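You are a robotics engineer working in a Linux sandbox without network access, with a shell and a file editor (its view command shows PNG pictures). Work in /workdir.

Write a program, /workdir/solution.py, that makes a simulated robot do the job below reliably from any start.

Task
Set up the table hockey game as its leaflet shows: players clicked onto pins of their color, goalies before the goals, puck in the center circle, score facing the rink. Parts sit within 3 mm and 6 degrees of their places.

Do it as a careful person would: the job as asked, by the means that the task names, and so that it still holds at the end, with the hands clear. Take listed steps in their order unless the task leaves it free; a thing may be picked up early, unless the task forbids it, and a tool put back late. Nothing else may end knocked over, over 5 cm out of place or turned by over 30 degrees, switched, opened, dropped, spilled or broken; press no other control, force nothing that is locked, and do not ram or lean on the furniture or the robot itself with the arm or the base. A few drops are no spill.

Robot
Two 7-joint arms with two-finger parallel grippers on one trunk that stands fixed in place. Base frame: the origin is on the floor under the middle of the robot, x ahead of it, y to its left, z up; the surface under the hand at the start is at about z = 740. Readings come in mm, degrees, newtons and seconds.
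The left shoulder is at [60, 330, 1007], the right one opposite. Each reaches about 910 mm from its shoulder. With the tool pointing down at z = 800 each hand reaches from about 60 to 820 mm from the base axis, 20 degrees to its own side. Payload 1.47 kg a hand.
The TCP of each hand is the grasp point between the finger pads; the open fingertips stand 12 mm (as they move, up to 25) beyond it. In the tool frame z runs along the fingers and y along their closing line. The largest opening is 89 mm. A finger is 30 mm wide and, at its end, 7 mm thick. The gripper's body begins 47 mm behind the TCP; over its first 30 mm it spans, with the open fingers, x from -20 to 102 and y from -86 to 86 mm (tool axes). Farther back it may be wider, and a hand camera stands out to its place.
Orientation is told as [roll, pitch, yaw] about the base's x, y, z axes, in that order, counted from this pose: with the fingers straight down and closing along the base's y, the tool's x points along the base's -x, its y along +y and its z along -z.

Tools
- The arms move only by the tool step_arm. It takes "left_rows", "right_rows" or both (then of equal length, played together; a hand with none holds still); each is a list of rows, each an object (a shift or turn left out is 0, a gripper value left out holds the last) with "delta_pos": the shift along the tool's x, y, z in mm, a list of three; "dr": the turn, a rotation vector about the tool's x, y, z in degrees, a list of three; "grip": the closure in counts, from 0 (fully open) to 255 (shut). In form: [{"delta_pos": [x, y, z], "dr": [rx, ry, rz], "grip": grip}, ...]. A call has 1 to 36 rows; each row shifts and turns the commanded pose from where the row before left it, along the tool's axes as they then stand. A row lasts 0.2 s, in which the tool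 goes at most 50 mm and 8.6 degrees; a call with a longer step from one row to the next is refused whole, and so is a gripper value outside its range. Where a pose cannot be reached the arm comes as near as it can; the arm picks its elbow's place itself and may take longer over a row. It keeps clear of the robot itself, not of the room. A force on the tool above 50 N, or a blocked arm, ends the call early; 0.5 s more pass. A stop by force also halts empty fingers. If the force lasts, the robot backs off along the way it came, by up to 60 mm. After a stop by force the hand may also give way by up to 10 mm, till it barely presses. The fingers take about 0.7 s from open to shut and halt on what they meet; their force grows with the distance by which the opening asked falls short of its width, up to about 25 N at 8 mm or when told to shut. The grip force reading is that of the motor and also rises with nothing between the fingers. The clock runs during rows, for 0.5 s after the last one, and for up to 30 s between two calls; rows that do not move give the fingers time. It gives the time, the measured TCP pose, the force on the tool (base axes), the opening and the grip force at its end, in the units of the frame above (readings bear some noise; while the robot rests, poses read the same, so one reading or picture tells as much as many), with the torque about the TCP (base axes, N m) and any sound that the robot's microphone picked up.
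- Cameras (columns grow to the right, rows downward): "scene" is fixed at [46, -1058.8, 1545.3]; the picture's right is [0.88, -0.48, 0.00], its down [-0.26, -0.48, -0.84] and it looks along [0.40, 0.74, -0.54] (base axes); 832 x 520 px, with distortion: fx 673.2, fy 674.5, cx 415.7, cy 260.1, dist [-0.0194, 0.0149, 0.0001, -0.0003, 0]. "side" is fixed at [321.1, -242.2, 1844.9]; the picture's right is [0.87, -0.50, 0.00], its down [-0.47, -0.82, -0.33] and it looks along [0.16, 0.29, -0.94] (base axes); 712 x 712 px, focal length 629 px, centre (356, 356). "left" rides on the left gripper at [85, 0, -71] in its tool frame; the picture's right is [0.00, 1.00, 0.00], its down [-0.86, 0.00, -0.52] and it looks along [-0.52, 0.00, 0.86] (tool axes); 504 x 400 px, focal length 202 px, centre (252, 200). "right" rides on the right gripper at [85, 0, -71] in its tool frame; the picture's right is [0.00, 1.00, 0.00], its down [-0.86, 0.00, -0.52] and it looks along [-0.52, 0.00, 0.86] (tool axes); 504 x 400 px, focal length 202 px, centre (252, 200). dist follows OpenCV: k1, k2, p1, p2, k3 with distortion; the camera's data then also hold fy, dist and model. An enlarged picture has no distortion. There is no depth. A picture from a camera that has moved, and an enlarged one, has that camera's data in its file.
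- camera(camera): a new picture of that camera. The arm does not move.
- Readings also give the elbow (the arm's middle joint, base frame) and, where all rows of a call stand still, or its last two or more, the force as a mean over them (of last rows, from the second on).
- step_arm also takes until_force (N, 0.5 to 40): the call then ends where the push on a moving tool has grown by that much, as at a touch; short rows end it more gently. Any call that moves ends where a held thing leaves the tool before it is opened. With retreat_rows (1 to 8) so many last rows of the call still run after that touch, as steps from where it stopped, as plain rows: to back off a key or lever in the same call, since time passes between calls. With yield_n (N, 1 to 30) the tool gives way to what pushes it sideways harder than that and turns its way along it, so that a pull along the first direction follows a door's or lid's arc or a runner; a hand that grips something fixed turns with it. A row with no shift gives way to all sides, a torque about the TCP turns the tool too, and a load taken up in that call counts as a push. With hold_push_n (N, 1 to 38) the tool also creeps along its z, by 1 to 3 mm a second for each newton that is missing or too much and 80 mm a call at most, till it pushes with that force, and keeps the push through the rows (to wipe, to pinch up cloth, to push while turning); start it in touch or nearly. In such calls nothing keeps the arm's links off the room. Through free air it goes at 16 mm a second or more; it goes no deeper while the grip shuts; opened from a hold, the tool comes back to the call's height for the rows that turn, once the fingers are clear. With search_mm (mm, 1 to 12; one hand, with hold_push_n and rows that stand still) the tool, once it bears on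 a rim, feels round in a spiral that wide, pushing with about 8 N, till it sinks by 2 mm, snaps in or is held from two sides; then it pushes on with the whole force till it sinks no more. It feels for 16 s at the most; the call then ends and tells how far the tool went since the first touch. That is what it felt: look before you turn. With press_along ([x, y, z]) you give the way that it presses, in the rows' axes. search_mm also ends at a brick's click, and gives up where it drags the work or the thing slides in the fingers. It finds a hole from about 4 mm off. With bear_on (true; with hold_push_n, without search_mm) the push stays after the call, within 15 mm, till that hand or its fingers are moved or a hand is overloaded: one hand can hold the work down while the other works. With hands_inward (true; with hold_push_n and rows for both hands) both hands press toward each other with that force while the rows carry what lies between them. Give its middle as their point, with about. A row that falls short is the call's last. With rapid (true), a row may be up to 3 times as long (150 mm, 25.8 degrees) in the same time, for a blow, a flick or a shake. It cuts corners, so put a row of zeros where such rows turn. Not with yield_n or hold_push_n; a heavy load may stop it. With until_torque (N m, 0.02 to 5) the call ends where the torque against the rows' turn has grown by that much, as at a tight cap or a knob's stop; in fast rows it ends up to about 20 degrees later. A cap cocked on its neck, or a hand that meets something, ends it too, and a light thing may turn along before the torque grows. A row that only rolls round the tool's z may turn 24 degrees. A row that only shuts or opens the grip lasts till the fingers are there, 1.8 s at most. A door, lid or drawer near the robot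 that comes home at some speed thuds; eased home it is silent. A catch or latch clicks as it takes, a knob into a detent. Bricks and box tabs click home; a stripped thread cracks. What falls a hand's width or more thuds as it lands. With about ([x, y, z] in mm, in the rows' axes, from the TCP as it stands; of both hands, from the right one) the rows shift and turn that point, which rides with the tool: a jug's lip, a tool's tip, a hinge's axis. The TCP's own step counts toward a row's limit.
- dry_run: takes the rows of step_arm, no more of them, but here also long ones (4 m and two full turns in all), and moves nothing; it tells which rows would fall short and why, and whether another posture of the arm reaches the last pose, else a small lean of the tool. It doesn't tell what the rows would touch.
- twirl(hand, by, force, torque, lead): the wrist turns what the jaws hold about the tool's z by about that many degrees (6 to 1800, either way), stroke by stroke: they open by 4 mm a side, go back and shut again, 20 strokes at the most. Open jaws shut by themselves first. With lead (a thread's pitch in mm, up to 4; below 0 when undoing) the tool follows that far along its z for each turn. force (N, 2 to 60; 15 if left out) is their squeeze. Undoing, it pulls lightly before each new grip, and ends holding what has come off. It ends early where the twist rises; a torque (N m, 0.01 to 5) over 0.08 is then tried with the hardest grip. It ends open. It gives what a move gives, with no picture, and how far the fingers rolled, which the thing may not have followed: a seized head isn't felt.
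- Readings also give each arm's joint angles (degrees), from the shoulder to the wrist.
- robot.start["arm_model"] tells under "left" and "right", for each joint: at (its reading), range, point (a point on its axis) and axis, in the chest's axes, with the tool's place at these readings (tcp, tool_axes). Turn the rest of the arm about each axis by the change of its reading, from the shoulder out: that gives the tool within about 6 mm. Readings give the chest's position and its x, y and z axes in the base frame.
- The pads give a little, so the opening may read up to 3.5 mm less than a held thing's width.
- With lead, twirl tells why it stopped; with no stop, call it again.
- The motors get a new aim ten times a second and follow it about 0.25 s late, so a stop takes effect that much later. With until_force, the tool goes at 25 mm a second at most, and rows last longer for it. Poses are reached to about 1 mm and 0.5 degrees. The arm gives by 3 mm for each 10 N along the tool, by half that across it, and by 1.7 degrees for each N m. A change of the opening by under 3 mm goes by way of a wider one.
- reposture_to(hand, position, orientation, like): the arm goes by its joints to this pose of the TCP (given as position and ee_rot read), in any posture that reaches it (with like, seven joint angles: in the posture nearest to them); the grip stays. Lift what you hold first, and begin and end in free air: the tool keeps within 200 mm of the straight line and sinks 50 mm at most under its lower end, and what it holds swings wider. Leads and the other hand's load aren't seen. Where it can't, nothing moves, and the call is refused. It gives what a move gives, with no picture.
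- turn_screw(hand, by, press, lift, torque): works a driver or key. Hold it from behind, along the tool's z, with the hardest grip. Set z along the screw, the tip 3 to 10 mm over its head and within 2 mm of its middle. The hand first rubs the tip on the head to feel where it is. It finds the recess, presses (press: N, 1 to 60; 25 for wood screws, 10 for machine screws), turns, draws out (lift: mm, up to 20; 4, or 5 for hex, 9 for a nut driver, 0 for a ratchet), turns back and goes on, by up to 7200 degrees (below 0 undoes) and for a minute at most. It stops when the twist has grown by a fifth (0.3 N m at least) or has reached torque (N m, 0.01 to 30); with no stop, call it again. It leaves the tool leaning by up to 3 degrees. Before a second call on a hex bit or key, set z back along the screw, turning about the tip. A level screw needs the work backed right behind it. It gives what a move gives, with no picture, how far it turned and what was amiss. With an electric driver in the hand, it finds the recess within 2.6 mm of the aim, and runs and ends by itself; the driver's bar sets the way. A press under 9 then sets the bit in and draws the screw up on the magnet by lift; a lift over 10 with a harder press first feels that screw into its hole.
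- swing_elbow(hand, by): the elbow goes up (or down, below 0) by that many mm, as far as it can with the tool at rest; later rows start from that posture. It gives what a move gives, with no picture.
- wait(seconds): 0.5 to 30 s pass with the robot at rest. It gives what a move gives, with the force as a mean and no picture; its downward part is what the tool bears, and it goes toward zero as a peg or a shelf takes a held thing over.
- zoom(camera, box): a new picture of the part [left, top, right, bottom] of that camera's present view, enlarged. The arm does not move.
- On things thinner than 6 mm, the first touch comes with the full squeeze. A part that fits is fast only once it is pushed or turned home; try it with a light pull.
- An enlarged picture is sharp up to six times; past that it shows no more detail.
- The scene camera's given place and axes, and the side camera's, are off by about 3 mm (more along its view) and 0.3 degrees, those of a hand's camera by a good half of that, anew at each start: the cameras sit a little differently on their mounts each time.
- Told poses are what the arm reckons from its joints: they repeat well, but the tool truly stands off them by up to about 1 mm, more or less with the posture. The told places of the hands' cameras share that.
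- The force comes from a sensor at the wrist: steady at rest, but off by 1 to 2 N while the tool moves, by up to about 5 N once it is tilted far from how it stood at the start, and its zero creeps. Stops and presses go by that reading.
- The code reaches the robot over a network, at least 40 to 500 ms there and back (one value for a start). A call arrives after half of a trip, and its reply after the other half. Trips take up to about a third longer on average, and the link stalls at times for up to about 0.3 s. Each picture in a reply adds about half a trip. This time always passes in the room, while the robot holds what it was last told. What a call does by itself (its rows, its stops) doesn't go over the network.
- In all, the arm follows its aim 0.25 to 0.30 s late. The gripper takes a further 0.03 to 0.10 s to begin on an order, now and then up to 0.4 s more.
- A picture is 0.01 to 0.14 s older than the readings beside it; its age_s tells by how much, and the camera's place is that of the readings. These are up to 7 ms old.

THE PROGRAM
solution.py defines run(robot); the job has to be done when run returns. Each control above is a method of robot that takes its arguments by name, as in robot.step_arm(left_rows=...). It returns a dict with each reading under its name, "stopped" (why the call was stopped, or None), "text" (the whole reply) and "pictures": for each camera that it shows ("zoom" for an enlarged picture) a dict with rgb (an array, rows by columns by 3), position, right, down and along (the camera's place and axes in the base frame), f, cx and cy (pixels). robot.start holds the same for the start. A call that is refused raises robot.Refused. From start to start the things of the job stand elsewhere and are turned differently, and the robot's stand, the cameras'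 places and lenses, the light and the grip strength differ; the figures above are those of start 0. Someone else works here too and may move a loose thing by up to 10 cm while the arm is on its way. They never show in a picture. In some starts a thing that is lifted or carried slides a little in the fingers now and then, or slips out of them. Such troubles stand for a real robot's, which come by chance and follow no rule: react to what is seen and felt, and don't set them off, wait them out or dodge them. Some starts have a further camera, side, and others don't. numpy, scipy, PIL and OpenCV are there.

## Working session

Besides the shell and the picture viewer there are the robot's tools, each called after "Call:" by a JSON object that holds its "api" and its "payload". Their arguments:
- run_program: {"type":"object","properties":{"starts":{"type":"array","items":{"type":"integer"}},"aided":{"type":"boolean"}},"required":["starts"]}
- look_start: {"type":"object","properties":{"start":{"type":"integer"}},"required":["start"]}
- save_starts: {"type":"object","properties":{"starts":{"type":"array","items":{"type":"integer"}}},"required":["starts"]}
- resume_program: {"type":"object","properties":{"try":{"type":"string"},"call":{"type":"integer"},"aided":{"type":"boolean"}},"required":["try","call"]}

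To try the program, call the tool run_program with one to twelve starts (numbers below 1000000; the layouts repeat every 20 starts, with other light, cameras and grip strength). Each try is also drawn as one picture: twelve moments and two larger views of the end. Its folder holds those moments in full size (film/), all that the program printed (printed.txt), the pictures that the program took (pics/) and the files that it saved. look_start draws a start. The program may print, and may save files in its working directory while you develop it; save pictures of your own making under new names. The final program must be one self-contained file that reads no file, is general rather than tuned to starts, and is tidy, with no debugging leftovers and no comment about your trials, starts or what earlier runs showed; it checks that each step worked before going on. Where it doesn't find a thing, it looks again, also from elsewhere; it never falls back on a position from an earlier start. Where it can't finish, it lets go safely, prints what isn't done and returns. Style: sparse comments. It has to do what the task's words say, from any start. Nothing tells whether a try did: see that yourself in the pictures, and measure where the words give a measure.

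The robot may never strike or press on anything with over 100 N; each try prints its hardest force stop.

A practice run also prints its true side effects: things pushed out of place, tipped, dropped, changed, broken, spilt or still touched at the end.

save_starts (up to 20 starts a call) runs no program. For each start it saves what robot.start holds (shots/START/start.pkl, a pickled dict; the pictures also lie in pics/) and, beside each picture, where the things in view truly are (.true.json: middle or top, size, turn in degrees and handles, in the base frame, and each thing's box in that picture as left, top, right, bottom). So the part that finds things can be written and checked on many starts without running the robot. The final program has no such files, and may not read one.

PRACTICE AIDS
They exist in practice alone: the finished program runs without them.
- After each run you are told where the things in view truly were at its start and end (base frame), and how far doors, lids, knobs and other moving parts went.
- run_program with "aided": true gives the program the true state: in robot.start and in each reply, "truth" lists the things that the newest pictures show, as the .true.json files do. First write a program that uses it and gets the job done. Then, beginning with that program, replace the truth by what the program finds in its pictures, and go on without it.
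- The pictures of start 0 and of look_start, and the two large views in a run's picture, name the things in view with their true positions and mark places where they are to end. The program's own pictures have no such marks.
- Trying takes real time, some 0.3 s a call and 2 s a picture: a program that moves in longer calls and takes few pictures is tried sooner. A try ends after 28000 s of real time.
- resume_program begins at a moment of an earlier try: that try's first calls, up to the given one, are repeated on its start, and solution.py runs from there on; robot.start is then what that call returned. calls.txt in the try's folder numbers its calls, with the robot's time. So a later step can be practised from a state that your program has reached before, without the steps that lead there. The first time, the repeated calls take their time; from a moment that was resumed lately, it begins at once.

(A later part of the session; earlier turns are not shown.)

```bash
cd /workdir; cat src/70_job.py
```

```text
# ---------------------------------------------------------------- the job

# x and y from the rink's centre and the tool's yaw, for the left hand; the right one's are mirrored
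CALIBRATION = [(-30, 70, 260, 90), (-40, 60, 140, 260), (-20, 40, 120, 180), (-40, 70, 140, 90)]
SURVEY = [(-90, 40, 90), (90, 100, 90), (-90, 190, 90), (120, 250, 90), (-90, 340, 90), (120, 400, 90),
          (60, 500, 90), (150, 400, 260), (-70, 400, 260)]
EMPTY = 2.5  # shut fingers that are closer than this hold nothing
SAG = 20  # room kept under a carried part, which may slide down in the fingers
HOVER = SAG + 6
STIR = [X, Y - X, -X - Y, X - Y, X + Y, -X]
SLOT_TRIES = sorted(product(1.1 * np.arange(-2, 3), (0, 1.2, -1.2)), key=lambda s: math.hypot(s[0], 1.3 * s[1]))


class Setback(Exception):
    """Something did not go as planned; the things about a point have to be looked at anew."""

    def __init__(self, why, point):
        super().__init__(why)
        self.point = point


def calibrate(rink, views, camera):
    """Fits the rink's pose together with the camera's mount; the white ice gives the colour cast."""
    def misses(x):
        camera.mount = x[6:]
        for view in views:
            view.align()
        T = nudged(rink, x[:6])
        return np.concatenate([((v.project(apply(T, p)) - uv) * n).sum(1) for v, (p, uv, n, _) in seen])
    ice = apply(rink, grid(np.arange(-170, 171, 10), np.arange(-85, 86, 10), [FLOOR]).reshape(-1, 3))
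    camera.tint = np.median(np.concatenate([sample(np.dstack(v.chroma()), v.project(ice[v.sees(ice)]))
                                            for v in views]), 0)
    x, prior = np.zeros(12), np.r_[9, 9, 0.3, 0.01, 0.01, 2, 1.5, 1.5, 4, 0.2, 0.2, 0.2]
    for reach in (7, 4, 2, 1.2, 1):
        seen = [(v, e) for v in views if (e := v.edges(RINK.model, nudged(rink, x[:6]), reach))]
        x = solve(misses, 0.2 * np.concatenate([e[3] for _, e in seen]), x, prior, 0.6 * reach)
        misses(x)
    return nudged(rink, x[:6])


class Job:
    def __init__(self, robot):
        self.arms = [Arm(robot, side) for side in ('right', 'left')]
        self.scene = None
        self.steps = []

    # ------------------------------------------------------------ getting about

    def travel(self, arm, goal, opening=None):
        if arm is not self.arms[0]:
            self.park()
            self.arms.reverse()
        solids = hand_solids(max(opening or 0, arm.opening))
        if arm.load:
            cloud = arm.load.kind.cloud
            (shape, paint, centre, axes), = box('none', cloud.min(0) - Z * SAG, cloud.max(0))
            solids.append((shape, paint, apply(arm.held, centre), arm.held[:3, :3] @ axes))
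        return arm.move(*Room(self.scene, arm.load).route(arm, goal, Model(solids, 50)), opening=opening)

    def park(self):
        arm = self.arms[0]
        self.travel(arm, arm.home)
        if abs(arm.joints[2]) > 15:
            arm.repose(arm.home)

    def rise(self, arm, by, speed=120, **options):
        """Goes straight up as far as the reach allows, and then inward."""
        return arm.move(arm.at_height(arm.aim, arm.aim[2, 3] + min(by, 45)), arm.at_height(arm.aim, arm.aim[2, 3] + by),
                        speed=speed, **options)

    # ------------------------------------------------------------ looking

    def find_rink(self):
        arm, views = self.arms[0], []
        for x, y in ((450, -200), (450, 0), (350, 150), (600, -400)):
            arm.move(tool_pose((x, y, HIGH), -90))
            views.append(arm.zoom((0, 0, 504, 400)))
            for guess in seek(RINK.model, RINK.stand, views, (500, 0), 350, 360, 5)[:1] if len(views) > 1 else ():
                score, rink = recognise((RINK,), guess, views)
                if score > RINK.mark:
                    return rink.pose

    def overview(self, arm, x, y, yaw):
        arm.move(arm.at_height(arm.aim, HIGH), arm.at_height(tool_pose((x, y, HIGH), yaw), HIGH))
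        return [arm.zoom((0, 0, 252, 200)), arm.zoom((252, 0, 504, 200))]

    def survey(self, arm, shift=0):
        x0, y0 = self.scene.rink.pose[:2, 3]
        self.travel(arm, arm.at_height(tool_pose((x0, y0, HIGH), 90 * arm.sign), HIGH), 89)
        return [view for x, y, yaw in SURVEY
                for view in self.overview(arm, x0 + x + shift, y0 + (y - shift) * arm.sign, yaw * arm.sign)]

    def begin(self):
        for arm in self.arms:
            arm.move(arm.at_height(arm.aim, 1080), tool_pose((300, 400 * arm.sign, 1080), 90 * arm.sign), opening=89)
            arm.repose(arm.home)
        rink = self.find_rink()
        if rink is None:
            return False
        self.scene, views = Scene(rink), []
        for arm in list(self.arms):
            close = []
            for x, y, z, yaw in CALIBRATION:
                pose = tool_pose(rink[:3, 3] + (x, y * arm.sign, z), yaw * arm.sign)
                self.travel(arm, arm.at_height(pose, pose[2, 3]))
                close.append(arm.look([arm.pose[:3, 3] + 30 * arm.pose[:3, 0] - Z * (z - FLOOR)], most=1.4))
            rink = self.scene.rink.pose = calibrate(rink, close, arm.camera)
            views += self.survey(arm)
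        self.scene.find(views, rink[:3, 3], 510)
        self.steps = leaflet_steps(rink)
        return True

    def look_about(self, point):
        """Brings the things about a point up to date."""
        arm = min(self.arms, key=lambda a: norm(a.shoulder - point) - 150 * (a is self.arms[0]))
        x, y = np.clip(point[0], FRONT + 100, 900), point[1]
        self.travel(arm, arm.at_height(tool_pose((x, y, HIGH), 90 * arm.sign), HIGH), 89)
        views = [view for dx, dy, yaw in ((-70, 10, 90), (70, 70, 90), (0, -40, 260))
                 for view in self.overview(arm, x + dx, y + dy * arm.sign, yaw * arm.sign)]
        self.follow_rink(views)
        self.scene.refresh(views, point, 160)

    def follow_rink(self, views):
        """Finds out whether the rink has been pushed aside."""
        old = self.scene.rink.pose
        _, guess = match(RINK.model, [old @ upright(0, 0, 0, yaw) for yaw in (0, -3, 3)], views, 28, 4)
        near, far = (fit(RINK.model, T, views, (4, 4, 0.1, 0, 0, 2), (6, 3, 1)) for T in (old, guess))
        pose, share = far if far[1] > near[1] + 0.05 else near
        if share > 0.15 and norm(offset(pose, old)) > 4:
            self.shift_rink(pose)

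    def shift_rink(self, pose):
        change = pose @ inv(self.scene.rink.pose)
        for item in [self.scene.rink, *(thing for thing in self.scene.things if thing.place), *sum(self.steps, [])]:
            item.pose = change @ item.pose

    def search(self, shift):
        self.scene.refresh([view for arm in list(self.arms) for view in self.survey(arm, shift)],
                           self.scene.rink.pose[:3, 3], 560)

    def confirm(self, move):
        """Looks at the part from close by; tells whether the plan still holds."""
        arm, thing = move.arm, move.thing
        tool = thing.pose @ move.grip.entry
        if arm.drift() > 30:
            self.park()
        if not self.travel(arm, arm.at_height(tool, tool[2, 3] + 70), move.openings[0]):
            raise Setback(f'the arm did not get to the {thing.kind.name}', thing.middle())
        view = arm.look(thing.cloud(), 15)
        turns = (0,) if thing.kind is BOARD else None  # the score does not show from above
        score, seen = recognise((thing.kind,), thing.pose, [view], self.scene.blockers(thing), turns)
        if score < 0.65 * thing.kind.mark:
            self.scene.things.remove(thing)
            raise Setback(f'the {thing.kind.name} is not where it was', thing.middle())
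        change, thing.pose = offset(seen.pose, thing.pose), seen.pose
        return norm(change[:3]) < 3 and norm(change[3:]) < 8

    def measure_load(self, arm, view):
        """The pose of the part in the hand, and the share of its outline that shows there."""
        kind, pose = arm.load.kind, view.tool @ arm.held
        pivot = tool_pose(view.tool[:3, 3], heading(view.tool[:3, 1]) - 90)
        prior = ((2, 1.5, 0.4, 2, 3, 8) if kind in FIGURES else (2, 0.2, 0.1, 0.1, 0.1, 0.2) if kind is SCREEN
                 else (2, 0.3, 0.4, 0.3, 3, 0.5 * bool(kind.turns)))
        others = self.scene.blockers(Thing(kind, pose), arm.load)
        return fit(kind.model, pose, [view], prior, others=others, pivot=pivot)

    def measure_rink(self, view, point, part):
        """How the rink about a point is displaced in a view; half of that is taken as its true shift."""
        old = self.scene.rink.pose
        others = [(t.kind.model, t.pose) for t in self.scene.things + [part] if t.place or t is part]
        seen, _ = fit(RINK.model, old, [view], (2, 2, 0.4, 0, 0, 0.2), (3.5, 1.5, 0.8), others, frame(point))
        self.shift_rink(nudged(old, offset(seen, old) * (0.5, 0.5, 0, 0, 0, 0.5)))
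        return seen @ inv(old)

    # ------------------------------------------------------------ handling

    def take(self, move):
        arm, thing, grip = move.arm, move.thing, move.grip
        tool = thing.pose @ grip.entry
        arm.move(shifted(tool, 45 * unit(Z - tool[2, 1] * tool[:3, 1])), speed=120, opening=move.openings[0])
        if arm.move(tool, speed=25, until_force=4):
            arm.grip(0)
            if -7.5 < arm.opening - grip.width < 5 and arm.opening > EMPTY:
                squared = arm.opening < (grip.width + grip.span) / 2
                arm.load, arm.held, thing.place = thing, inv(grip.pose if squared else grip.entry), None
                return self.check_hold(arm, self.rise(arm, 45, 60))
            arm.grip(move.openings[0])
        self.rise(arm, 70)
        raise Setback(f'the {thing.kind.name} could not be gripped', thing.middle())

    def check_hold(self, arm, moved):
        """Passes on whether a move with a part went through, unless the part is gone."""
        if not moved:
            arm.grip(0)
        if arm.opening < EMPTY:
            thing, arm.load = arm.load, None
            self.scene.things.remove(thing)
            raise Setback(f'the {thing.kind.name} slipped out', arm.pose[:3, 3])
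        return moved

    def seat(self, arm, place, tool):
        """Lowers the part till it sits; tells whether it does."""
        def push(force, aside=0):
            height = arm.press(tool[2, 3] - 16, force, aside=aside)
            return 0 if arm.clicked else height - tool[2, 3]
        arm.clicked, rim = False, place.depth
        arm.move(shifted(tool, Z * (rim + HOVER)), speed=40)
        unloaded = arm.force
        short = push(12 if rim else 3)
        if short > rim + 2.5:
            arm.note_slide(short - rim)
            return False
        if not rim:
            return short > -8
        if short > rim - 2.5:
            short = push(12)
        if short > rim - 2.5:
            arm.play([{}] * 4, hold_push_n=15, search_mm=4, press_along=(-arm.aim[2, :3]).tolist())
            short = arm.pose[2, 3] - tool[2, 3]
        if place.kind not in FIGURES:
            return -8 < (push(18) if 2.5 < short < rim - 2.5 else short) < rim - 2.5
        if not arm.clicked and short < rim - 2.5:
            push(18, np.clip(0.2 * (arm.force - unloaded), -1.5, 1.5) * (1, 1, 0))
        if not arm.clicked and short < rim - 2.5:
            stir = [{'delta_pos': (0.8 * np.array(step) @ arm.aim[:3, :3]).tolist()} for step in STIR]
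            arm.play(stir, hold_push_n=14, press_along=(-arm.aim[2, :3]).tolist())
        return arm.clicked

    def level(self, arm, target, depth):
        """Presses a screen on to the rim beside its slot, which sets it level in the fingers at a known height."""
        tool = target @ frame((0, 5, depth)) @ inv(arm.held)
        arm.move(shifted(tool, Z * HOVER), speed=40)
        arm.note_slide(arm.press(tool[2, 3] - 16, 7, 12) - tool[2, 3])
        return arm.move(shifted(arm.aim, Z * 8), shifted(target, Z * (depth + 16)) @ inv(arm.held), speed=60)

    def slot_in(self, arm, place, tool):
        """Feels for a screen's slot with light touches, as a push on one end would turn it in the fingers."""
        bottom, rim = tool[2, 3], tool[2, 3] + place.depth
        for spot in SLOT_TRIES:
            arm.move(shifted(tool, place.pose[:3, :2] @ spot + Z * (place.depth + 4)), speed=20, until_force=3)
            last, height = rim, arm.press(bottom - 6, 2.5, 5)
            while bottom + 2 < height < last - 3:
                last, height = height, arm.press(bottom - 6, 3, 5)
            if height < bottom + 2:
                return height > bottom - 5
            if height > rim + 2.5:
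                break
            arm.move(shifted(arm.aim, Z * (rim + 4 - height)), speed=20)
        return False

    def put(self, move):
        """Brings the part to a place and lets go of it there; tells whether it could."""
        arm, thing, place, kind = move.arm, move.thing, move.place, move.thing.kind
        target, turned = move.target, inv(place.pose) @ move.target
        for _ in range(4):
            if not self.check_hold(arm, self.travel(arm, shifted(target, Z * (place.depth + HOVER)) @ inv(arm.held))):
                break
            if kind is SCREEN:
                self.check_hold(arm, self.level(arm, target, place.depth))
            view = arm.look(np.r_[apply(arm.pose @ arm.held, kind.cloud), [target[:3, 3]]], 25, 2.2)
            pose, share = self.measure_load(arm, view)
            if place.final:
                if share < 0.15:
                    break
                target = place.pose @ turned
                target = self.measure_rink(view, target[:3, 3], Thing(kind, pose)) @ target
            lower = self.slot_in if kind is SCREEN else self.seat
            if self.check_hold(arm, lower(arm, place, target @ inv(pose) @ view.tool)):
                arm.grip(move.openings[1])
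                arm.load, thing.pose = None, place.pose @ turned
                self.rise(arm, 70)
                return True
            arm.move(shifted(arm.aim, Z * (place.depth + 10)), speed=60)
        arm.failures.append(target @ inv(arm.held))
        return False

    def verify(self, move):
        """Looks whether the part stands where it was put."""
        arm, thing, kind = move.arm, move.thing, move.thing.kind
        view = arm.look(thing.cloud(), 20)
        pose, share = fit(kind.model, thing.pose, [view], (3, 3, 0.3, 0.3, 0.3, 6 * bool(kind.turns)),
                          others=self.scene.blockers(thing))
        if share < 0.25:
            raise Setback(f'the {kind.name} does not stand where it was put', thing.middle())
        if move.place.final and (arm.clicked or kind not in FIGURES):
            if thing.stands_at(inv(self.measure_rink(view, pose[:3, 3], thing)) @ pose):
                thing.place = move.place
                return
        thing.pose = pose

    def let_go(self, arm):
        """Lowers the part on to whatever is under it and leaves it there."""
        arm.press(TABLE, 3)
        arm.grip(arm.opening + 10)
        self.scene.things.remove(arm.load)
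        arm.load = None
        self.rise(arm, 70)

    def carry_out(self, move):
        arm = move.arm
        self.take(move)
        for way in chain([move], Planner(self.scene, self.arms, move.thing).ways_out(arm)):
            if self.put(way):
                self.verify(way)
                if way is move:
                    return
                raise Setback(f'the {move.thing.kind.name} did not go into its place', move.target[:3, 3])
        self.let_go(arm)
        raise Setback(f'the {move.thing.kind.name} had to be left', arm.pose[:3, 3])

    # ------------------------------------------------------------ the steps

    def open_places(self, step):
        return [place for place in step if all(thing.place is not place for thing in self.scene.things)]

    def work_on(self, step):
        """Fills the places of one step of the leaflet; tells whether that worked."""
        searches = [-40, 40]
        for _ in range(10 + 3 * len(step)):
            places = self.open_places(step)
            if not places:
                return True
            things = [thing for thing in self.scene.all(*{place.kind for place in places}) if not thing.place]
            lost = searches and self.scene.lacking(*(place.kind for place in places))
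            move = next_move(self.scene, self.arms, things, places) if things and not lost else NO_MOVE
            if move.arm:
                self.attempt(move)
            elif searches:
                self.search(searches.pop())
            else:
                break
        return False

    def attempt(self, move):
        try:
            if self.confirm(move):
                self.carry_out(move)
        except Setback as setback:
            print(f'Looking again: {setback}.')
            move.arm.failures.append(move.thing.pose @ move.grip.entry)
            self.look_about(setback.point)

    def finish(self):
        """Goes through the steps till a last look over the rink finds all in place."""
        for _ in range(3):
            if not all(map(self.work_on, self.steps)):
                return
            for end in (self.arms[0].sign, self.arms[1].sign):
                self.look_about(apply(self.scene.rink.pose, (-90 * end, 20, 0)))
            if not any(map(self.open_places, self.steps)):
                return


def run(robot):
    job = Job(robot)
    if not job.begin():
        print('Not done: the rink was not found.')
        return
    job.finish()
    job.park()
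    left = [place.kind.name for step in job.steps for place in job.open_places(step)]
    print('Not done: ' + ', '.join(left) if left else 'The game is set up.')
```

```bash
cd /workdir; cat src/40_arm.py src/50_scene.py
```

```text
# ---------------------------------------------------------------- arms

DOWN = np.diag([-1.0, 1.0, -1.0])
SIDES = {'left': 1, 'right': -1}


def tool_pose(position, yaw, pitch=0.0):
    return frame(position, turn(Z * yaw) @ turn(Y * pitch) @ DOWN)


def swing_and_twist(T):
    axis = np.cross(Z, -T[:3, 2])
    swing = unit(axis) * math.degrees(math.atan2(norm(axis), -T[2, 2]))
    return swing, heading((turn(-swing) @ T[:3, :3] @ DOWN)[:, 0])


def cross(a, b):
    return np.array([a[1] * b[2] - a[2] * b[1], a[2] * b[0] - a[0] * b[2], a[0] * b[1] - a[1] * b[0]])


class Arm:
    def __init__(self, robot, side):
        self.robot, self.side, self.sign = robot, side, SIDES[side]
        self.shoulder = np.array([60, 330 * self.sign, 1007.0])
        self.camera = Camera()
        self.read(robot.start)
        self.aim, self.clicked, self.failures = self.pose, False, []
        self.load = self.held = None  # the part in the hand, and its pose in the tool's frame
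        self.home = tool_pose((210, 590 * self.sign, 1080), -120 * self.sign)

    def read(self, reply):
        def value(name):
            return reply[f'{self.side}_{name}']
        self.pose = frame(value('position'), Rotation.from_euler('xyz', value('ee_rot'), degrees=True).as_matrix() @ DOWN)
        self.joints, self.opening = np.array(value('joint angles')), value('grip_width')
        self.force = np.array(value('contact_force'))
        return reply

    def posture(self, T):
        """The joint angles with the elbow straight up, and the wrist's distance from the shoulder."""
        upper, fore = 297.67, 351.16
        z = T[:3, 2]
        flange = T[:3, 3] - self.shoulder - 246.8 * z
        out = flange * (1, 1, 0)
        out = unit(out - z * (out @ z))
        for _ in range(6):
            wrist = flange - 76 * out
            span, azimuth = math.hypot(*wrist), math.atan2(wrist[1], wrist[0])
            bend = math.acos(max(-1, min(1, (span ** 2 - upper ** 2 - fore ** 2) / (2 * upper * fore))))
            j2 = (math.atan2(math.hypot(*wrist[:2]), wrist[2]) - 0.1773
                  - math.atan2(fore * math.sin(bend), upper + fore * math.cos(bend)))
            j4 = bend + 0.3998
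            level = np.array([math.cos(azimuth), math.sin(azimuth), 0])
            forearm, across = level * math.sin(j2 + j4) + Z * math.cos(j2 + j4), cross(Z, level)
            hinge = unit(cross(forearm, z))
            hinge *= math.copysign(1, hinge @ across)
            out = unit(out + cross(z, hinge))
        j5 = math.atan2(cross(across, hinge) @ forearm, across @ hinge)
        j6 = math.atan2(cross(forearm, z) @ hinge, forearm @ z)
        j7 = math.atan2(cross(out, T[:3, 0]) @ z, out @ T[:3, 0])
        s = -self.sign
        return np.degrees([s * azimuth, j2, 0, j4, s * j5, j6, s * j7]), span

    def slack(self, T):
        """How far inside the arm's reach a pose lies; below 0 it is outside."""
        joints, span = self.posture(T)
        other = norm((apply(T, [(0, 0, 0), (0, 0, -250)]) - self.shoulder * (1, -1, 1))[:, :2], axis=1).min()
        return min(642 - span, span - 140, other - 270,
                   3 * min(65 - abs(joints[4]), joints[5] - 18, 165 - abs(joints[6])))

    def at_height(self, T, z):
        """The pose at another height, drawn toward the shoulder as far as the reach demands."""
        T = shifted(T, Z * (z - T[2, 3]))
        while self.posture(T)[1] > 640 and norm((self.shoulder - T[:3, 3])[:2]) > 100:
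            T = shifted(T, 4 * unit((self.shoulder - T[:3, 3]) * (1, 1, 0)))
        return T

    def bearing(self, T):
        return heading(T[:3, 3] - self.shoulder)

    def between(self, A, B, shares):
        """Poses on the straight way from A to B, turning the way round that the last joint allows."""
        (swing_a, twist_a), (swing_b, twist_b) = swing_and_twist(A), swing_and_twist(B)
        roll = self.bearing(B) - self.bearing(A) + self.sign * (self.posture(B)[0][6] - self.posture(A)[0][6])
        roll += wrap(twist_b - twist_a - roll)
        return [frame(A[:3, 3] + s * (B - A)[:3, 3], turn(swing_a + s * (swing_b - swing_a))
                      @ turn(Z * (twist_a + s * roll)) @ DOWN) for s in shares]

    def rows(self, poses, speed):
        rows, last = [], self.aim
        for pose in poses:
            probe = [last] + self.between(last, pose, np.arange(1, 9) / 8)
            need = 8 * max(max(norm(d[:3]) / speed, norm(d[3:]) / 42) for d in map(offset, probe, probe[1:]))
            count = math.ceil(need * 5 * 1.3 + 0.01)
            t = np.arange(1, count + 1) / count
            for T in self.between(last, pose, 0.4 * t + 0.6 * t * t * (3 - 2 * t)):
                step = inv(last) @ T
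                rows.append({'delta_pos': step[:3, 3].tolist(), 'dr': turn_of(step[:3, :3]).tolist()})
                last = T
        return rows

    def play(self, rows, **options):
        reply = self.read(self.robot.step_arm(**{f'{self.side}_rows': rows}, **options))
        for sound in re.findall(r'snap|click|pop', ' '.join(re.findall(r'heard:.*', reply['text']))):
            self.clicked = sound != 'pop'
        if reply['stopped'] or 'hold_push_n' in options or 'commanded pose' in reply['text']:
            self.aim = self.pose
        return not reply['stopped']

    def move(self, *poses, speed=240, opening=None, **options):
        """Goes through the poses; tells whether the last was reached."""
        for way in (poses, poses[-1:]):
            rows = self.rows(way, speed)
            if opening is not None:
                rows[0]['grip'] = self.counts(opening)
            if not all(self.play(rows[i:i + 36], **options) for i in range(0, len(rows), 36)):
                return False
            miss = offset(self.pose, way[-1]) * ('until_force' not in options)
            self.aim = nudged(way[-1], miss * (0.5 if norm(miss) < 2 else 1))
            if norm(miss) < 3:
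                return True
        return False

    def press(self, lowest, force, speed=18, aside=0):
        """Goes down, at most to that height, till the push has grown by the force; gives the height reached."""
        if self.move(shifted(self.aim, aside + Z * (lowest - self.aim[2, 3])), speed=speed, until_force=force):
            self.move(shifted(self.aim, Z * (self.pose - self.aim)[2, 3]), speed=40)
        return self.pose[2, 3]

    def note_slide(self, by):
        """The part has been felt to hang that much lower in the fingers."""
        self.held = inv(self.pose) @ shifted(self.pose @ self.held, -Z * by)

    @staticmethod
    def counts(opening):
        return int(np.interp(opening, [0, 8, 18.9, 36.7, 54.1, 72.1, 88.7], [255, 230, 200, 150, 100, 50, 0]))

    def grip(self, opening):
        self.play([{'grip': self.counts(opening)}])

    def drift(self):
        """How far the wrist's joints have wandered from where the plans expect them."""
        return abs(self.joints - self.posture(self.pose)[0])[[4, 6]].max()

    def repose(self, T):
        angles = Rotation.from_matrix(T[:3, :3] @ DOWN).as_euler('xyz', degrees=True)
        self.read(self.robot.reposture_to(hand=self.side, position=T[:3, 3].tolist(), orientation=angles.tolist(),
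                                          like=self.posture(T)[0].tolist()))
        self.aim = self.pose

    def zoom(self, corners):
        picture = self.robot.zoom(camera=self.side, box=[round(c) for c in corners])['pictures']['zoom']
        return View(picture, self.camera, self.pose, Model(hand_solids(self.opening), 50))

    def look(self, points, margin=0, most=3):
        """A picture enlarged about some points in the room, with a margin in mm."""
        size, local = np.array([504, 400]), apply(inv(self.pose @ LENS), points)
        depth = np.maximum(local[:, 2:], 20)
        low, high = [pick(size / 2 + 201.5 * (local[:, :2] + s * margin) / depth, 0) for s, pick in ((-1, np.min), (1, np.max))]
        half = size / 2 * np.clip(max((high - low) / size), 1 / most, 1)
        middle = np.clip((low + high) / 2, half, size - half)
        return self.zoom([*(middle - half), *(middle + half)])
# ---------------------------------------------------------------- the things on the table

class Kind:
    """A sort of thing. It is sought on a grid of that cell through that many degrees, and counts as
    seen from that score on; tries are the turns that look alike from above, floor is where it stands."""

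    def __init__(self, name, solids, cell, turns, tries=(0,), mark=0.3, floor=0):
        self.name, self.cell, self.turns, self.tries, self.mark = name, cell, turns, tries, mark
        self.model = Model(solids, 0.7 * cell)
        self.cloud = self.model.cloud(1.6 * cell)
        self.stand = upright(0, 0, TABLE + floor)
        low, high = self.cloud.min(0), self.cloud.max(0)
        self.middle, self.hull = (low + high) / 2, Model(box('none', low, high), 50)
        self.radius = norm(self.cloud[:, :2], axis=1).max()


RINK = Kind('rink', rink_solids(), 4, 360, (0, 180), 0.2)
RINK.cloud = RINK.cloud[RINK.cloud[:, 2] > FLOOR + 1]
LEAFLET = Kind('leaflet', rod('white', (0, 0, 0), (147, 0, 268), (1.5, 210), BOX), 7, 360, mark=0.6)
WALL = Kind('wall', box('none', (0, -900, 0), (10, 900, 600)), 12, 0)
GLASS = Kind('glass', disc('white', 0, 0, 0, 166, 47.5), 3, 0, mark=0.2)
POST_HOLDER = Kind('post holder', box('wood', (-49, -21.5, 0), (49, 21.5, 26)), 3, 180, mark=0.33)
SCREEN_HOLDER = Kind('screen holder', box('wood', (-70, -42.5, 0), (70, 42.5, 17)), 3, 180, mark=0.4)
GOAL = Kind('goal', goal_solids(), 2.5, 360, (0, 180), 0.25)
SKATER, GOALIE = ({team: Kind(f'{team} {role}', figure_solids(team, role == 'goalie'), 2.5, 360, range(0, 360, 24))
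                   for team in TEAMS} for role in ('skater', 'goalie'))
PUCK = Kind('puck', disc('black', 0, 0, 0, 10, 11), 2, 0, mark=0.55)
SCREEN = Kind('end screen', screen_solids(), 2.5, 180, mark=0.2, floor=5)
POST = Kind('post', post_solids(), 2, 0, floor=5)
BOARD = Kind('scoreboard', board_solids(), 3, 180, (0, 180), 0.4)
FIGURES = (*SKATER.values(), *GOALIE.values())
PARTS = (GOAL, *FIGURES, PUCK, SCREEN, POST, BOARD)
DOUBT = {LEAFLET: 7, GLASS: 5}  # extra room kept from things that are only roughly known
FRONT = 195  # where the robot's own stand ends
HIGH = TABLE + 310  # at this height the hand clears everything
STOCK = {LEAFLET: 2, SCREEN_HOLDER: 1, SCREEN: 2, POST_HOLDER: 1, POST: 2, GOAL: 2,
         **dict.fromkeys(SKATER.values(), 5), **dict.fromkeys(GOALIE.values(), 1), BOARD: 1, PUCK: 1, GLASS: 1}
LOOKALIKES = {SKATER[team]: (GOALIE[team],) for team in TEAMS}
HELD_BY = {POST: POST_HOLDER, SCREEN: SCREEN_HOLDER}
SUNK = {POST: 21, SCREEN: 12}
SEATS = {POST: [(-28, 0, 5), (28, 0, 5)], SCREEN: [(0, -25, 5), (0, 25, 5)]}


class Thing:
    def __init__(self, kind, pose):
        self.kind, self.pose, self.place = kind, pose, None

    def middle(self):
        return apply(self.pose, self.kind.middle)

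    def cloud(self):
        return apply(self.pose, self.kind.cloud)

    def gap(self, other):
        return cKDTree(other.cloud()).query(self.cloud(), distance_upper_bound=200)[0].min()

    def stands_at(self, pose, slack=0):
        """Whether a measured pose is its own; only the puck has nothing to guide it."""
        miss = offset(pose, self.pose)
        return norm(miss[:2]) < slack + (2 if self.kind is PUCK else 4) and abs(miss[5]) < 4.5

    def best_views(self, views):
        """The nearest views that show it."""
        cloud = self.cloud()[::11]
        shares = {view: view.sees(cloud).mean() for view in views}
        return sorted((v for v in views if shares[v] > 0.1),
                      key=lambda v: norm(v.eye - self.middle()) / shares[v])[:4 + int(self.kind.radius / 25)]


def recognise(kinds, guess, views, others=(), turns=None):
    """The kind and pose near a guess that agree best with the views: score, thing."""
    views, found = Thing(kinds[0], guess).best_views(views), [(0, 0, None)]
    for kind in kinds if views else ():
        tries = [match(kind.model, [guess @ upright(0, 0, 0, yaw)], views, kind.cell, kind.cell)
                 for yaw in turns or kind.tries]
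        for _, pose in sorted(tries, key=lambda t: -t[0])[:3]:
            pose, share = fit(kind.model, pose, views, (3, 3, 0.1, 0, 0, 10 * bool(kind.turns)),
                              np.array([1.5, 0.7, 0.35]) * kind.cell, others)
            score, evidence = agreement(kind.model, pose, views, others)
            found.append((evidence + 1e3, min(score, share + 0.1), Thing(kind, pose)))
    return max(found, key=lambda f: f[0])[1:]


class Scene:
    def __init__(self, rink):
        self.rink = Thing(RINK, rink)
        self.things = [self.rink]
        self.ground = list(apply(rink, list(product((-210, 210), (-125, 125), [0]))))

    def all(self, *kinds):
        return [thing for thing in self.things if thing.kind in kinds]

    def lacking(self, *kinds):
        return [kind for kind in kinds if len(self.all(kind)) < STOCK[kind]]

    def on_table(self, points):
        """Whether the points lie within the area where things have been seen to stand."""
        return (Delaunay(np.array(self.ground)[:, :2]).find_simplex(points[:, :2]) >= 0).all()

    def blockers(self, thing, but=None):
        """The things that may hide a part of it."""
        return [(other.kind.model, other.pose) for other in self.things
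                if other not in (thing, but) and other.kind not in (GLASS, WALL) and other.gap(thing) < 30]

    def guesses(self, kind, views, centre, radius):
        if kind in HELD_BY:
            return [holder.pose @ frame(seat) for holder in self.all(HELD_BY[kind]) for seat in SEATS[kind]]
        radius += 0.8 * kind.radius * (kind in (LEAFLET, GLASS))
        return seek(kind.model, kind.stand, views, centre, radius, kind.turns, kind.cell)

    def vacant(self, kind):
        """A test of whether such a thing could stand at a pose, among the things that are known."""
        others = [t for t in self.things if HELD_BY.get(kind) is not t.kind and HELD_BY.get(t.kind) is not kind]
        taken = cKDTree(np.concatenate([t.cloud()[:, :2] for t in others]))
        wall = min([t.pose[0, 3] for t in self.all(WALL)], default=np.inf)

        def test(pose):
            thing = Thing(kind, pose)
            return (FRONT < thing.middle()[0] < wall
                    and (abs(apply(inv(self.rink.pose), thing.middle())[:2]) > (210, 125)).any()
                    and np.mean(taken.query(thing.cloud()[::7, :2])[0] < 6) < 0.3)
        return test

    def find(self, views, centre, radius):
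        """Adds the things that are still lacking and show in the views."""
        def take(score, thing, mark):
            if thing and score > mark and self.lacking(thing.kind) and self.vacant(thing.kind)(thing.pose):
                self.things.append(thing)
                self.ground += [thing.middle()] * (thing.kind not in DOUBT)
                return True
        for kind in filter(self.lacking, STOCK):
            kinds, doubtful, vacant = (kind, *LOOKALIKES.get(kind, ())), [], self.vacant(kind)
            for guess in self.guesses(kind, views, centre, radius):
                if vacant(guess):
                    found = recognise(self.lacking(*kinds), guess, views, self.blockers(Thing(kind, guess)))
                    if take(*found, kind.mark + 0.15):
                        vacant = self.vacant(kind)
                    else:
                        doubtful.append(found)
                if len(doubtful) > 10 or not self.lacking(*kinds):
                    break
            for found in sorted(doubtful, key=lambda f: -f[0]):
                take(*found, kind.mark)
            if self.all(LEAFLET) and not self.all(WALL):
                # nothing is seen behind the leaflet's stand, so that counts as a wall
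                self.things.append(Thing(WALL, upright(max(t.pose[0, 3] for t in self.all(LEAFLET)) + 200, 0, TABLE)))

    def refresh(self, views, centre, radius):
        """Corrects or drops the things about a point as the views show them, and seeks what lacks."""
        for thing in self.all(*PARTS, *HELD_BY.values()):
            if norm((thing.middle() - centre)[:2]) < radius and any(v.sees(thing.cloud()).mean() > 0.8 for v in views):
                score, seen = recognise((thing.kind,), thing.pose, views, self.blockers(thing))
                if score < (0.3 if thing.place else 0.8) * thing.kind.mark:
                    self.things.remove(thing)
                elif not thing.place or (thing.kind not in FIGURES and not thing.stands_at(seen.pose, 1)):
                    thing.pose, thing.place = seen.pose, None
        self.find(views, centre, radius)
```

```bash
cd /workdir; cat src/60_plan.py src/25_models.py
```

```text
# ---------------------------------------------------------------- grips and plans

class Grip:
    """A way to hold a part, with the fingertips that deep past a point of it.

    The tool may come rolled to one side; the flat sides of the part then square up to the pads.
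    """

    def __init__(self, cloud, point, depth, spin, pitch, cost, roll=0, firm=True):
        def centred(tool):
            corner = apply(tool, list(product((-15.5, 15.5), (-roll * 3.5, roll * 3.5), [depth])))[:, 2].min()
            tool = shifted(tool, Z * max(2 - corner, 0))
            x, y, z = apply(inv(tool), cloud).T
            y = y[(abs(x) < 15) & (z < depth)]
            return tool @ frame((0, (y.min() + y.max()) / 2, depth - finger_tip(np.ptp(y)))), np.ptp(y)
        tool = tool_pose(point, spin, pitch)
        self.pose, self.width = centred(tool)
        self.entry, self.span = centred(tool @ frame(R=turn(X * roll)))
        self.cost, self.firm = cost + max(pitch / 10, -pitch / 7) + abs(roll) / 2, firm


@cache
def grips(kind):
    """The grips of a part, best first. Only firm ones can press it home."""
    cloud, around = kind.model.cloud(1.5), range(0, 360, 30)
    pitches, rolls = (0, -10, 10, -20, 20, -30, 30), (0, -5, 5, -10, 10)
    if kind in FIGURES:
        cloud = cloud[abs(cloud[:, 0]) < 13.6]  # the pads bear on the elbows
        found = [Grip(cloud, (0, -1, 41), 10 if kind in GOALIE.values() else 16, spin + off, pitch, abs(off) / 8)
                 for spin, off, pitch in product((90, 270), (0, -15, 15, -30, 30), pitches)]
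        found += [Grip(cloud, (0, 0, 59), 5, spin, pitch, 5, firm=False) for spin, pitch in product(around, pitches)]
    elif kind is GOAL:
        found = [Grip(cloud, (x, 0, 25), 11, spin, pitch, abs(x) / 5, roll)
                 for x, spin, pitch, roll in product((0, -7, 7), (0, 180), pitches, rolls)]
    elif kind is BOARD:
        found = [Grip(cloud, (x, 0, 33), 14, spin, pitch, abs(x) / 15, roll)
                 for x, spin, pitch, roll in product((0, -20, 20, -40, 40), (0, 180), pitches, rolls)]
    elif kind is SCREEN:
        found = [Grip(cloud, (0, 0, 54), 11, spin, pitch, 0) for spin, pitch in product((0, 180), pitches)]
    elif kind is POST:
        found = [Grip(cloud, (0, 0, 80), 13, spin, pitch, 0) for spin, pitch in product(around, pitches)]
    else:
        found = [Grip(cloud, (0, 0, 6), 4, spin, pitch, abs(pitch) / 5) for spin, pitch in product(around, pitches[:5])]
    return sorted(found, key=lambda grip: grip.cost)


class Place:
    """Where a part is set down, that deep over pins or into a hole; the leaflet's places are final."""

    def __init__(self, kind, pose, depth=0, final=False):
        self.kind, self.pose, self.depth, self.final = kind, pose, depth, final

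    def poses(self):
        turns = range(0, 360, 30) if not self.kind.turns else (0, 180) if self.kind is SCREEN else (0,)
        return [self.pose @ upright(0, 0, 0, yaw) for yaw in turns]


def leaflet_steps(rink):
    def place(kind, depth, *where):
        return Place(kind, rink @ upright(*where), depth, True)
    ends = (-1, 1)
    return [[place(GOAL, 8, s * GOAL_LINE, 0, FLOOR, 90 + 90 * s) for s in ends],
            *([place((SKATER if i else GOALIE)[team], 8, s * x, y, FLOOR) for i, (x, y) in enumerate(PINS)]
              for team, s in TEAMS.items()),
            [place(PUCK, 0, 0, 0, FLOOR)],
            [place(SCREEN, 14, s * SLOT, 0, BOARDS - 14, 90) for s in ends],
            [place(POST, 20, s * HOLE[0], HOLE[1], BOARDS - 20) for s in ends],
            [place(BOARD, 16, 0, HOLE[1], BOARDS + 64)]]


Move = namedtuple('Move', 'cost arm grip thing place target openings', defaults=[None] * 6)
NO_MOVE = Move(np.inf)


@cache
def hand(opening):
    return Model(hand_solids(opening), 50)


class Room:
    """The free space among the things, but for some that are to be moved."""

    def __init__(self, scene, *but):
        things = [thing for thing in scene.things if thing not in but]
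        self.points = np.concatenate([thing.cloud() for thing in things])
        self.doubt = np.concatenate([np.full(len(t.kind.cloud), DOUBT.get(t.kind, 0)) for t in things])
        self.tree = cKDTree(self.points)

    def clearance(self, body, pose):
        centres, radii = apply(pose, body.centre), norm(body.axes, axis=(1, 2)) + 25
        near = np.unique(np.concatenate(self.tree.query_ball_point(centres, radii))).astype(int)
        return np.min(body.distance(apply(inv(pose), self.points[near])) - self.doubt[near], initial=25)

    def opening(self, tool, width, gaps):
        """The opening that leaves most room on both sides of the fingers: that room, the opening."""
        best = -np.inf, None
        for gap in gaps:
            if gap > best[0]:
                opening = round(min(width + 2 * gap, 88))
                best = max(best, (min(gap, self.clearance(hand(opening), tool)), opening))
        return best

    def route(self, arm, goal, body):
        """The lowest way to a pose that keeps the body clear, or else the clearest."""
        def lack(A, B, need):
            d = offset(A, B)
            poses = arm.between(A, B, np.linspace(0, 1, 2 + int(norm(d[:3]) / 15 + norm(d[3:]) / 5)))
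            return max(max(need - self.clearance(body, T), -arm.slack(T) - 3) for T in poses)
        start, ways = arm.aim, []
        needs = [min(self.clearance(body, T) - 1, 14) for T in (start, goal)]
        low = max(start[2, 3], goal[2, 3])
        for height in np.arange(low, max(low, HIGH) + 31, 15):
            up, over = arm.at_height(start, height), arm.at_height(goal, height)
            ways.append((max(lack(start, up, needs[0]), lack(up, over, 14), lack(over, goal, needs[1])), [up, over, goal]))
            if ways[-1][0] <= 0:
                break
        return min(ways, key=lambda way: way[0])[1]


class Planner:
    """Plans the moves of one part, as if some other things were gone."""

    def __init__(self, scene, arms, thing, *gone):
        self.scene, self.arms, self.thing, self.room = scene, arms, thing, Room(scene, thing, *gone)
        self.known = {}

    def access(self, arm, tool, width, taking):
        """The cost of having the tool at a pose, and the opening to come or to leave with."""
        key = arm, taking, round(width), np.round(tool, 2).tobytes()
            slack, room, opening = min(arm.slack(tool), arm.slack(shifted(tool, Z * 45))), 0, None
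            if slack > 0:
                room, opening = self.room.opening(tool, width, (8, 5, 3) if taking else (5, 3.5, 2))
            spare = room - (2 if taking else 1)
            cost = 3 * ramp(-slack, -25, 0) + 6 * ramp(-spare, -4 if taking else -2, 0) ** 2
            cost += sum(4 * math.exp(-(norm(offset(tool, T)) / 25) ** 2) for T in arm.failures)
            self.known[key] = cost if spare >= 0 else np.inf, opening

    def direct(self, place, start=None, limit=np.inf):
        """The best single move of the part to a place."""
        best, targets = Move(limit), place.poses()
        start = self.thing.pose if start is None else start
        for grip, arm in product(grips(self.thing.kind), self.arms) if place.kind is self.thing.kind else ():
            if grip.cost < best.cost and (grip.firm or not place.final):
                take, wide = self.access(arm, start @ grip.entry, grip.span, True)
                for target in targets:
                    if grip.cost + take < best.cost:
                        put, narrow = self.access(arm, target @ grip.pose, grip.width, False)
                        cost = grip.cost + take + put + 0.2 * (arm is not self.arms[0])
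                        if cost < best.cost:
                            best = Move(cost, arm, grip, self.thing, place, target, (wide, narrow))
        return best if best.arm else NO_MOVE

    def spots(self, ice=True):
        """Free spots for setting the part down, roomy and central ones first; each with its possible turns."""
        kind, rink, taken = self.thing.kind, self.scene.rink.pose, [self.thing.pose]
        corners = np.array(list(product(*zip(kind.cloud.min(0), kind.cloud.max(0)))))

        def free(pose):
            x, y, _ = abs(apply(inv(rink), apply(pose, corners)).T)
            if pose[2, 3] > TABLE + 1:
                held_up = ice and x.max() < 192 and y.max() < 107
            else:
                held_up = self.scene.on_table(apply(pose, corners))
            return held_up and self.room.clearance(kind.hull, pose) > 6

        def merit(pose):
            return norm((pose - rink)[:2, 3]) / 15 - min(self.room.tree.query(apply(pose, Z * 15))[0], kind.radius + 30)
        poses = [rink @ upright(x, y, FLOOR * (abs(x) < 210 and abs(y) < 125))
                 for x, y in product(range(-352, 353, 22), range(-220, 221, 22))]
        for pose in sorted(poses, key=merit) if kind not in HELD_BY else ():
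            if len(taken) < 12 and all(norm((pose - other)[:2, 3]) > 60 for other in taken):
                turns = [pose @ upright(0, 0, 0, yaw) @ frame(-kind.middle * (1, 1, 0))
                         for yaw in range(0, 360 if kind.turns else 1, 30)]
                if stops := [Place(kind, T) for T in turns if free(T)]:
                    taken.append(pose)
                    yield stops

    def detour(self, places, limit=np.inf):
        """The first of two moves that set the part down on the way, for another grip or the other hand."""
        best = Move(limit - 4)
        for stops in self.spots():
            for stop in stops:
                first = self.direct(stop, limit=best.cost)
                for place in places if first.arm else ():
                    cost = first.cost + self.direct(place, stop.pose, best.cost - first.cost).cost
                    if cost < best.cost:
                        best = first._replace(cost=cost)
            if best.arm:
                return best._replace(cost=best.cost + 4)
        return NO_MOVE

    def ways_out(self, arm):
        """Moves that set the part down as it is held: on a free spot, or where it came from."""
        origin = Place(self.thing.kind, self.thing.pose, SUNK.get(self.thing.kind, 0))
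        for stops in chain(islice(self.spots(), 4), [[origin]]):
            options = [(*self.access(arm, stop.pose @ inv(arm.held), arm.opening + 3, False), stop) for stop in stops]
            cost, opening, stop = min(options, key=lambda option: option[0])
            if cost < np.inf:
                yield Move(cost, arm, None, self.thing, stop, stop.pose, (None, opening))

    def any_move(self, places):
        return min((self.direct(place) for place in places), key=cost_of).arm or self.detour(places).arm


def cost_of(move):
    return move.cost


def next_move(scene, arms, things, places):
    """Shares the places out among the parts and gives the easiest move; arms[0] is the one at work."""
    planners = [Planner(scene, arms, thing) for thing in things]
    moves = [[planner.direct(place) for place in places] for planner in planners]
    pairs = zip(*linear_sum_assignment([[min(move.cost, 30) for move in row] for row in moves]))
    best = min((moves[i][j] for i, j in pairs), key=cost_of)
    for planner in planners if best.cost > 8 else ():
        best = min(best, planner.detour(places, best.cost), key=cost_of)
    return best if best.arm else making_way(scene, arms, things, places)


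def making_way(scene, arms, things, places):
    """A move of another part that frees one of these: on to an open place of its kind, or aside."""
    for thing, other in product(things, scene.things):
        if other.place and other.kind is thing.kind and Planner(scene, arms, thing, other).any_move([other.place]):
            move = min(map(Planner(scene, arms, other).direct, places), key=cost_of)
            if move.arm:
                return move
    loose = [thing for thing in scene.all(*PARTS) if not thing.place]
    for thing in things:
        for other in sorted(loose, key=thing.gap)[1:5]:
            if Planner(scene, arms, thing, other).any_move(places):
                planner = Planner(scene, arms, other)
                for stops in planner.spots(ice=False):
                    move = min(map(planner.direct, stops), key=cost_of)
                    if move.arm and norm((move.target - thing.pose)[:2, 3]) > 110 + other.kind.radius:
                        return move
    return NO_MOVE
FLOOR, BOARDS = 16.0, 40.0
PINS = [(126, 0), (92, 58), (92, -58), (43, 0), (-34, 74), (-34, -74)]  # orange; purple is mirrored
TEAMS = {'purple': -1, 'orange': 1}
GOAL_LINE, SLOT, HOLE = 155, 201.4, (40, 116)


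def rink_solids():
    solids = []
    for team, s in TEAMS.items():
        solids += box('wood', (-210, s * 107, 0), (210, s * 125, BOARDS))
        solids += box('wood', (s * 192, -125, 0), (s * 210, 125, BOARDS))
        solids += box('blue', (s * 64 - 0.65, -107, FLOOR), (s * 64 + 0.65, 107, FLOOR + 0.05))
        solids += box('red', (-0.75, s * 25, FLOOR), (0.75, s * 107, FLOOR + 0.05))
        solids += box('red', (s * GOAL_LINE - 0.3, -95, FLOOR), (s * GOAL_LINE + 0.3, 95, FLOOR + 0.05))
        solids += box('black', (s * SLOT - 2.1, -55.2, BOARDS), (s * SLOT + 2.1, 55.2, BOARDS + 0.05))
        solids += disc('black', s * HOLE[0], HOLE[1], BOARDS, BOARDS + 0.05, 5.2)
        for x, y in PINS:
            solids += disc(team, s * x, y, FLOOR, FLOOR + 0.05, 8.9) + disc('none', s * x, y, FLOOR, FLOOR + 8, 1.5)
        for t in (-1, 1):
            solids += disc('none', s * GOAL_LINE, t * 30, FLOOR, FLOOR + 8, 1.5)
            solids += rod('none', (s * 162, t * 115, 20), (s * 200, t * 77, 20), (19.9, 8), BOX)
    return solids + box('none', (-192, -107, 0), (192, 107, FLOOR)) + disc('blue', 0, 0, FLOOR, FLOOR + 0.05, 3.8)


def figure_solids(team, goalie):
    trim = 'white' if team == 'orange' else 'green'
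    solids = (disc(team, 0, 0, 0, 11.6, 10.6) + ball(team, (0, 0, 40.7), (8.7, 6.9, 9.9))
              + ball('wood', (0, -0.8, 54.9), 6.2) + ball(team, (0, 0.1, 58.6), (7.1, 7.1, 5))
              + ball('white', (0, -6.9, 53), 2.65) + disc(trim, 0, 0, 33.5, 33.8, (8.25, 6.5))
              + limb(team, [(8.45, 0.4, 45.6), (10.5, -2, 38.2), (3.1, -7.7, 33.2)], 3)
              + limb(team, [(-8.45, 0.4, 45.6), (-10.5, -2, 38.2), (-2.9, -7.8, 39.2)], 3)
              + rod('wood', (-3.8, -8.8, 41.2), (8.2, -14.6, 3.3), (0.85, 1.15), BOX)
              + rod('wood', (8.2, -14.6, 3.3), (16.3, -15.6, 2.8), (0.5, 1.3), BOX))
    for s, ankle in ((1, (5.9, 3.3, 12.5)), (-1, (-6.1, -2.8, 13))):
        solids += ball('wood', (s * 6.1, 0.2, 62.6), (2.25, 1.5, 2.5))
        if goalie:
            solids += ball('white', (s * 12.4, -5.8, 35.6), (4.2, 3.5, 5))
            solids += box('white', (s * 1.1, -6, 12.5), (s * 9.5, 4, 31))
        else:
            solids += limb('black', [(s * 4.35, 1.6, 31.3), (s * 4.85, -1.75, 23.9)], 3.7)
            solids += limb(trim, [(s * 4.85, -1.75, 23.9), ankle], 2.55)
    return solids


def goal_solids():
    half = [(0, 30, 5), (0, 30, 31), (0, 28.65, 34.15), (0, 25.5, 35.5)]
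    solids = limb('red', half + [(x, -y, z) for x, y, z in half[::-1]], 2.7) + box('red', (-29, -31.5, 0), (-26, 31.5, 3))
    for y in (-30, 30):
        solids += disc('red', 0, y, 0, 11, 4.7) + box('red', (-29, y - 1.5, 0), (0, y + 1.5, 3))
    for y in (-30, -10, 10, 30):
        solids += rod('none', (-3, y, 35), (-16, y, 31), 0.2) + rod('none', (-16, y, 31), (-28, y, 3), 0.2)
    return solids


def board_solids():
    return box('black', (-60, -11, 0), (60, 11, 46)) + sum(
        (rod('yellow', (x, -11, 17.6), (x, -11.1, 17.6), (8.9, 12.1)) for x in (-29, 29)), [])


def screen_solids():
    return box('blue', (-55, -3, 60), (55, 3, 66)) + box('steel', (-54, -2, 0), (54, 2, 60))


def post_solids():
    return disc('steel', 0, 0, 0, 99.7, 5) + disc('white', 0, 0, 99.7, 100, 5)


def finger_tip(opening):
    """How far the fingertips stand beyond the TCP."""
    return math.sqrt(55 ** 2 - (opening / 2 - 8.9) ** 2) - 30


def hand_solids(opening):
    y, tip = opening / 2, finger_tip(opening)
    solids = (box('none', (-22, -53, -50), (22, 53, -90)) + box('none', (-38, -53, -90), (38, 53, -150))
              + box('none', (-57, -30, -85), (0, 30, -125)) + box('none', (-52, -52, -150), (52, 52, -300))
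              + box('none', (75, -13, -72), (111, 13, -103)) + box('none', (30, -13, -95), (90, 13, -130)))
    for s in (-1, 1):
        solids += box('none', (-15.5, s * y, tip), (15.5, s * (y + 7), tip - 50))
        solids += box('none', (-11, s * y, tip - 10), (11, s * (y + 14), tip - 50))
        solids += rod('none', (0, s * (y + 12), tip - 44), (0, s * (0.7 * y + 45), tip - 77), (17, 9), BOX)
        solids += box('none', (-12, s * 40, tip - 72), (12, s * (0.7 * y + 53), tip - 95))
    return solids
```

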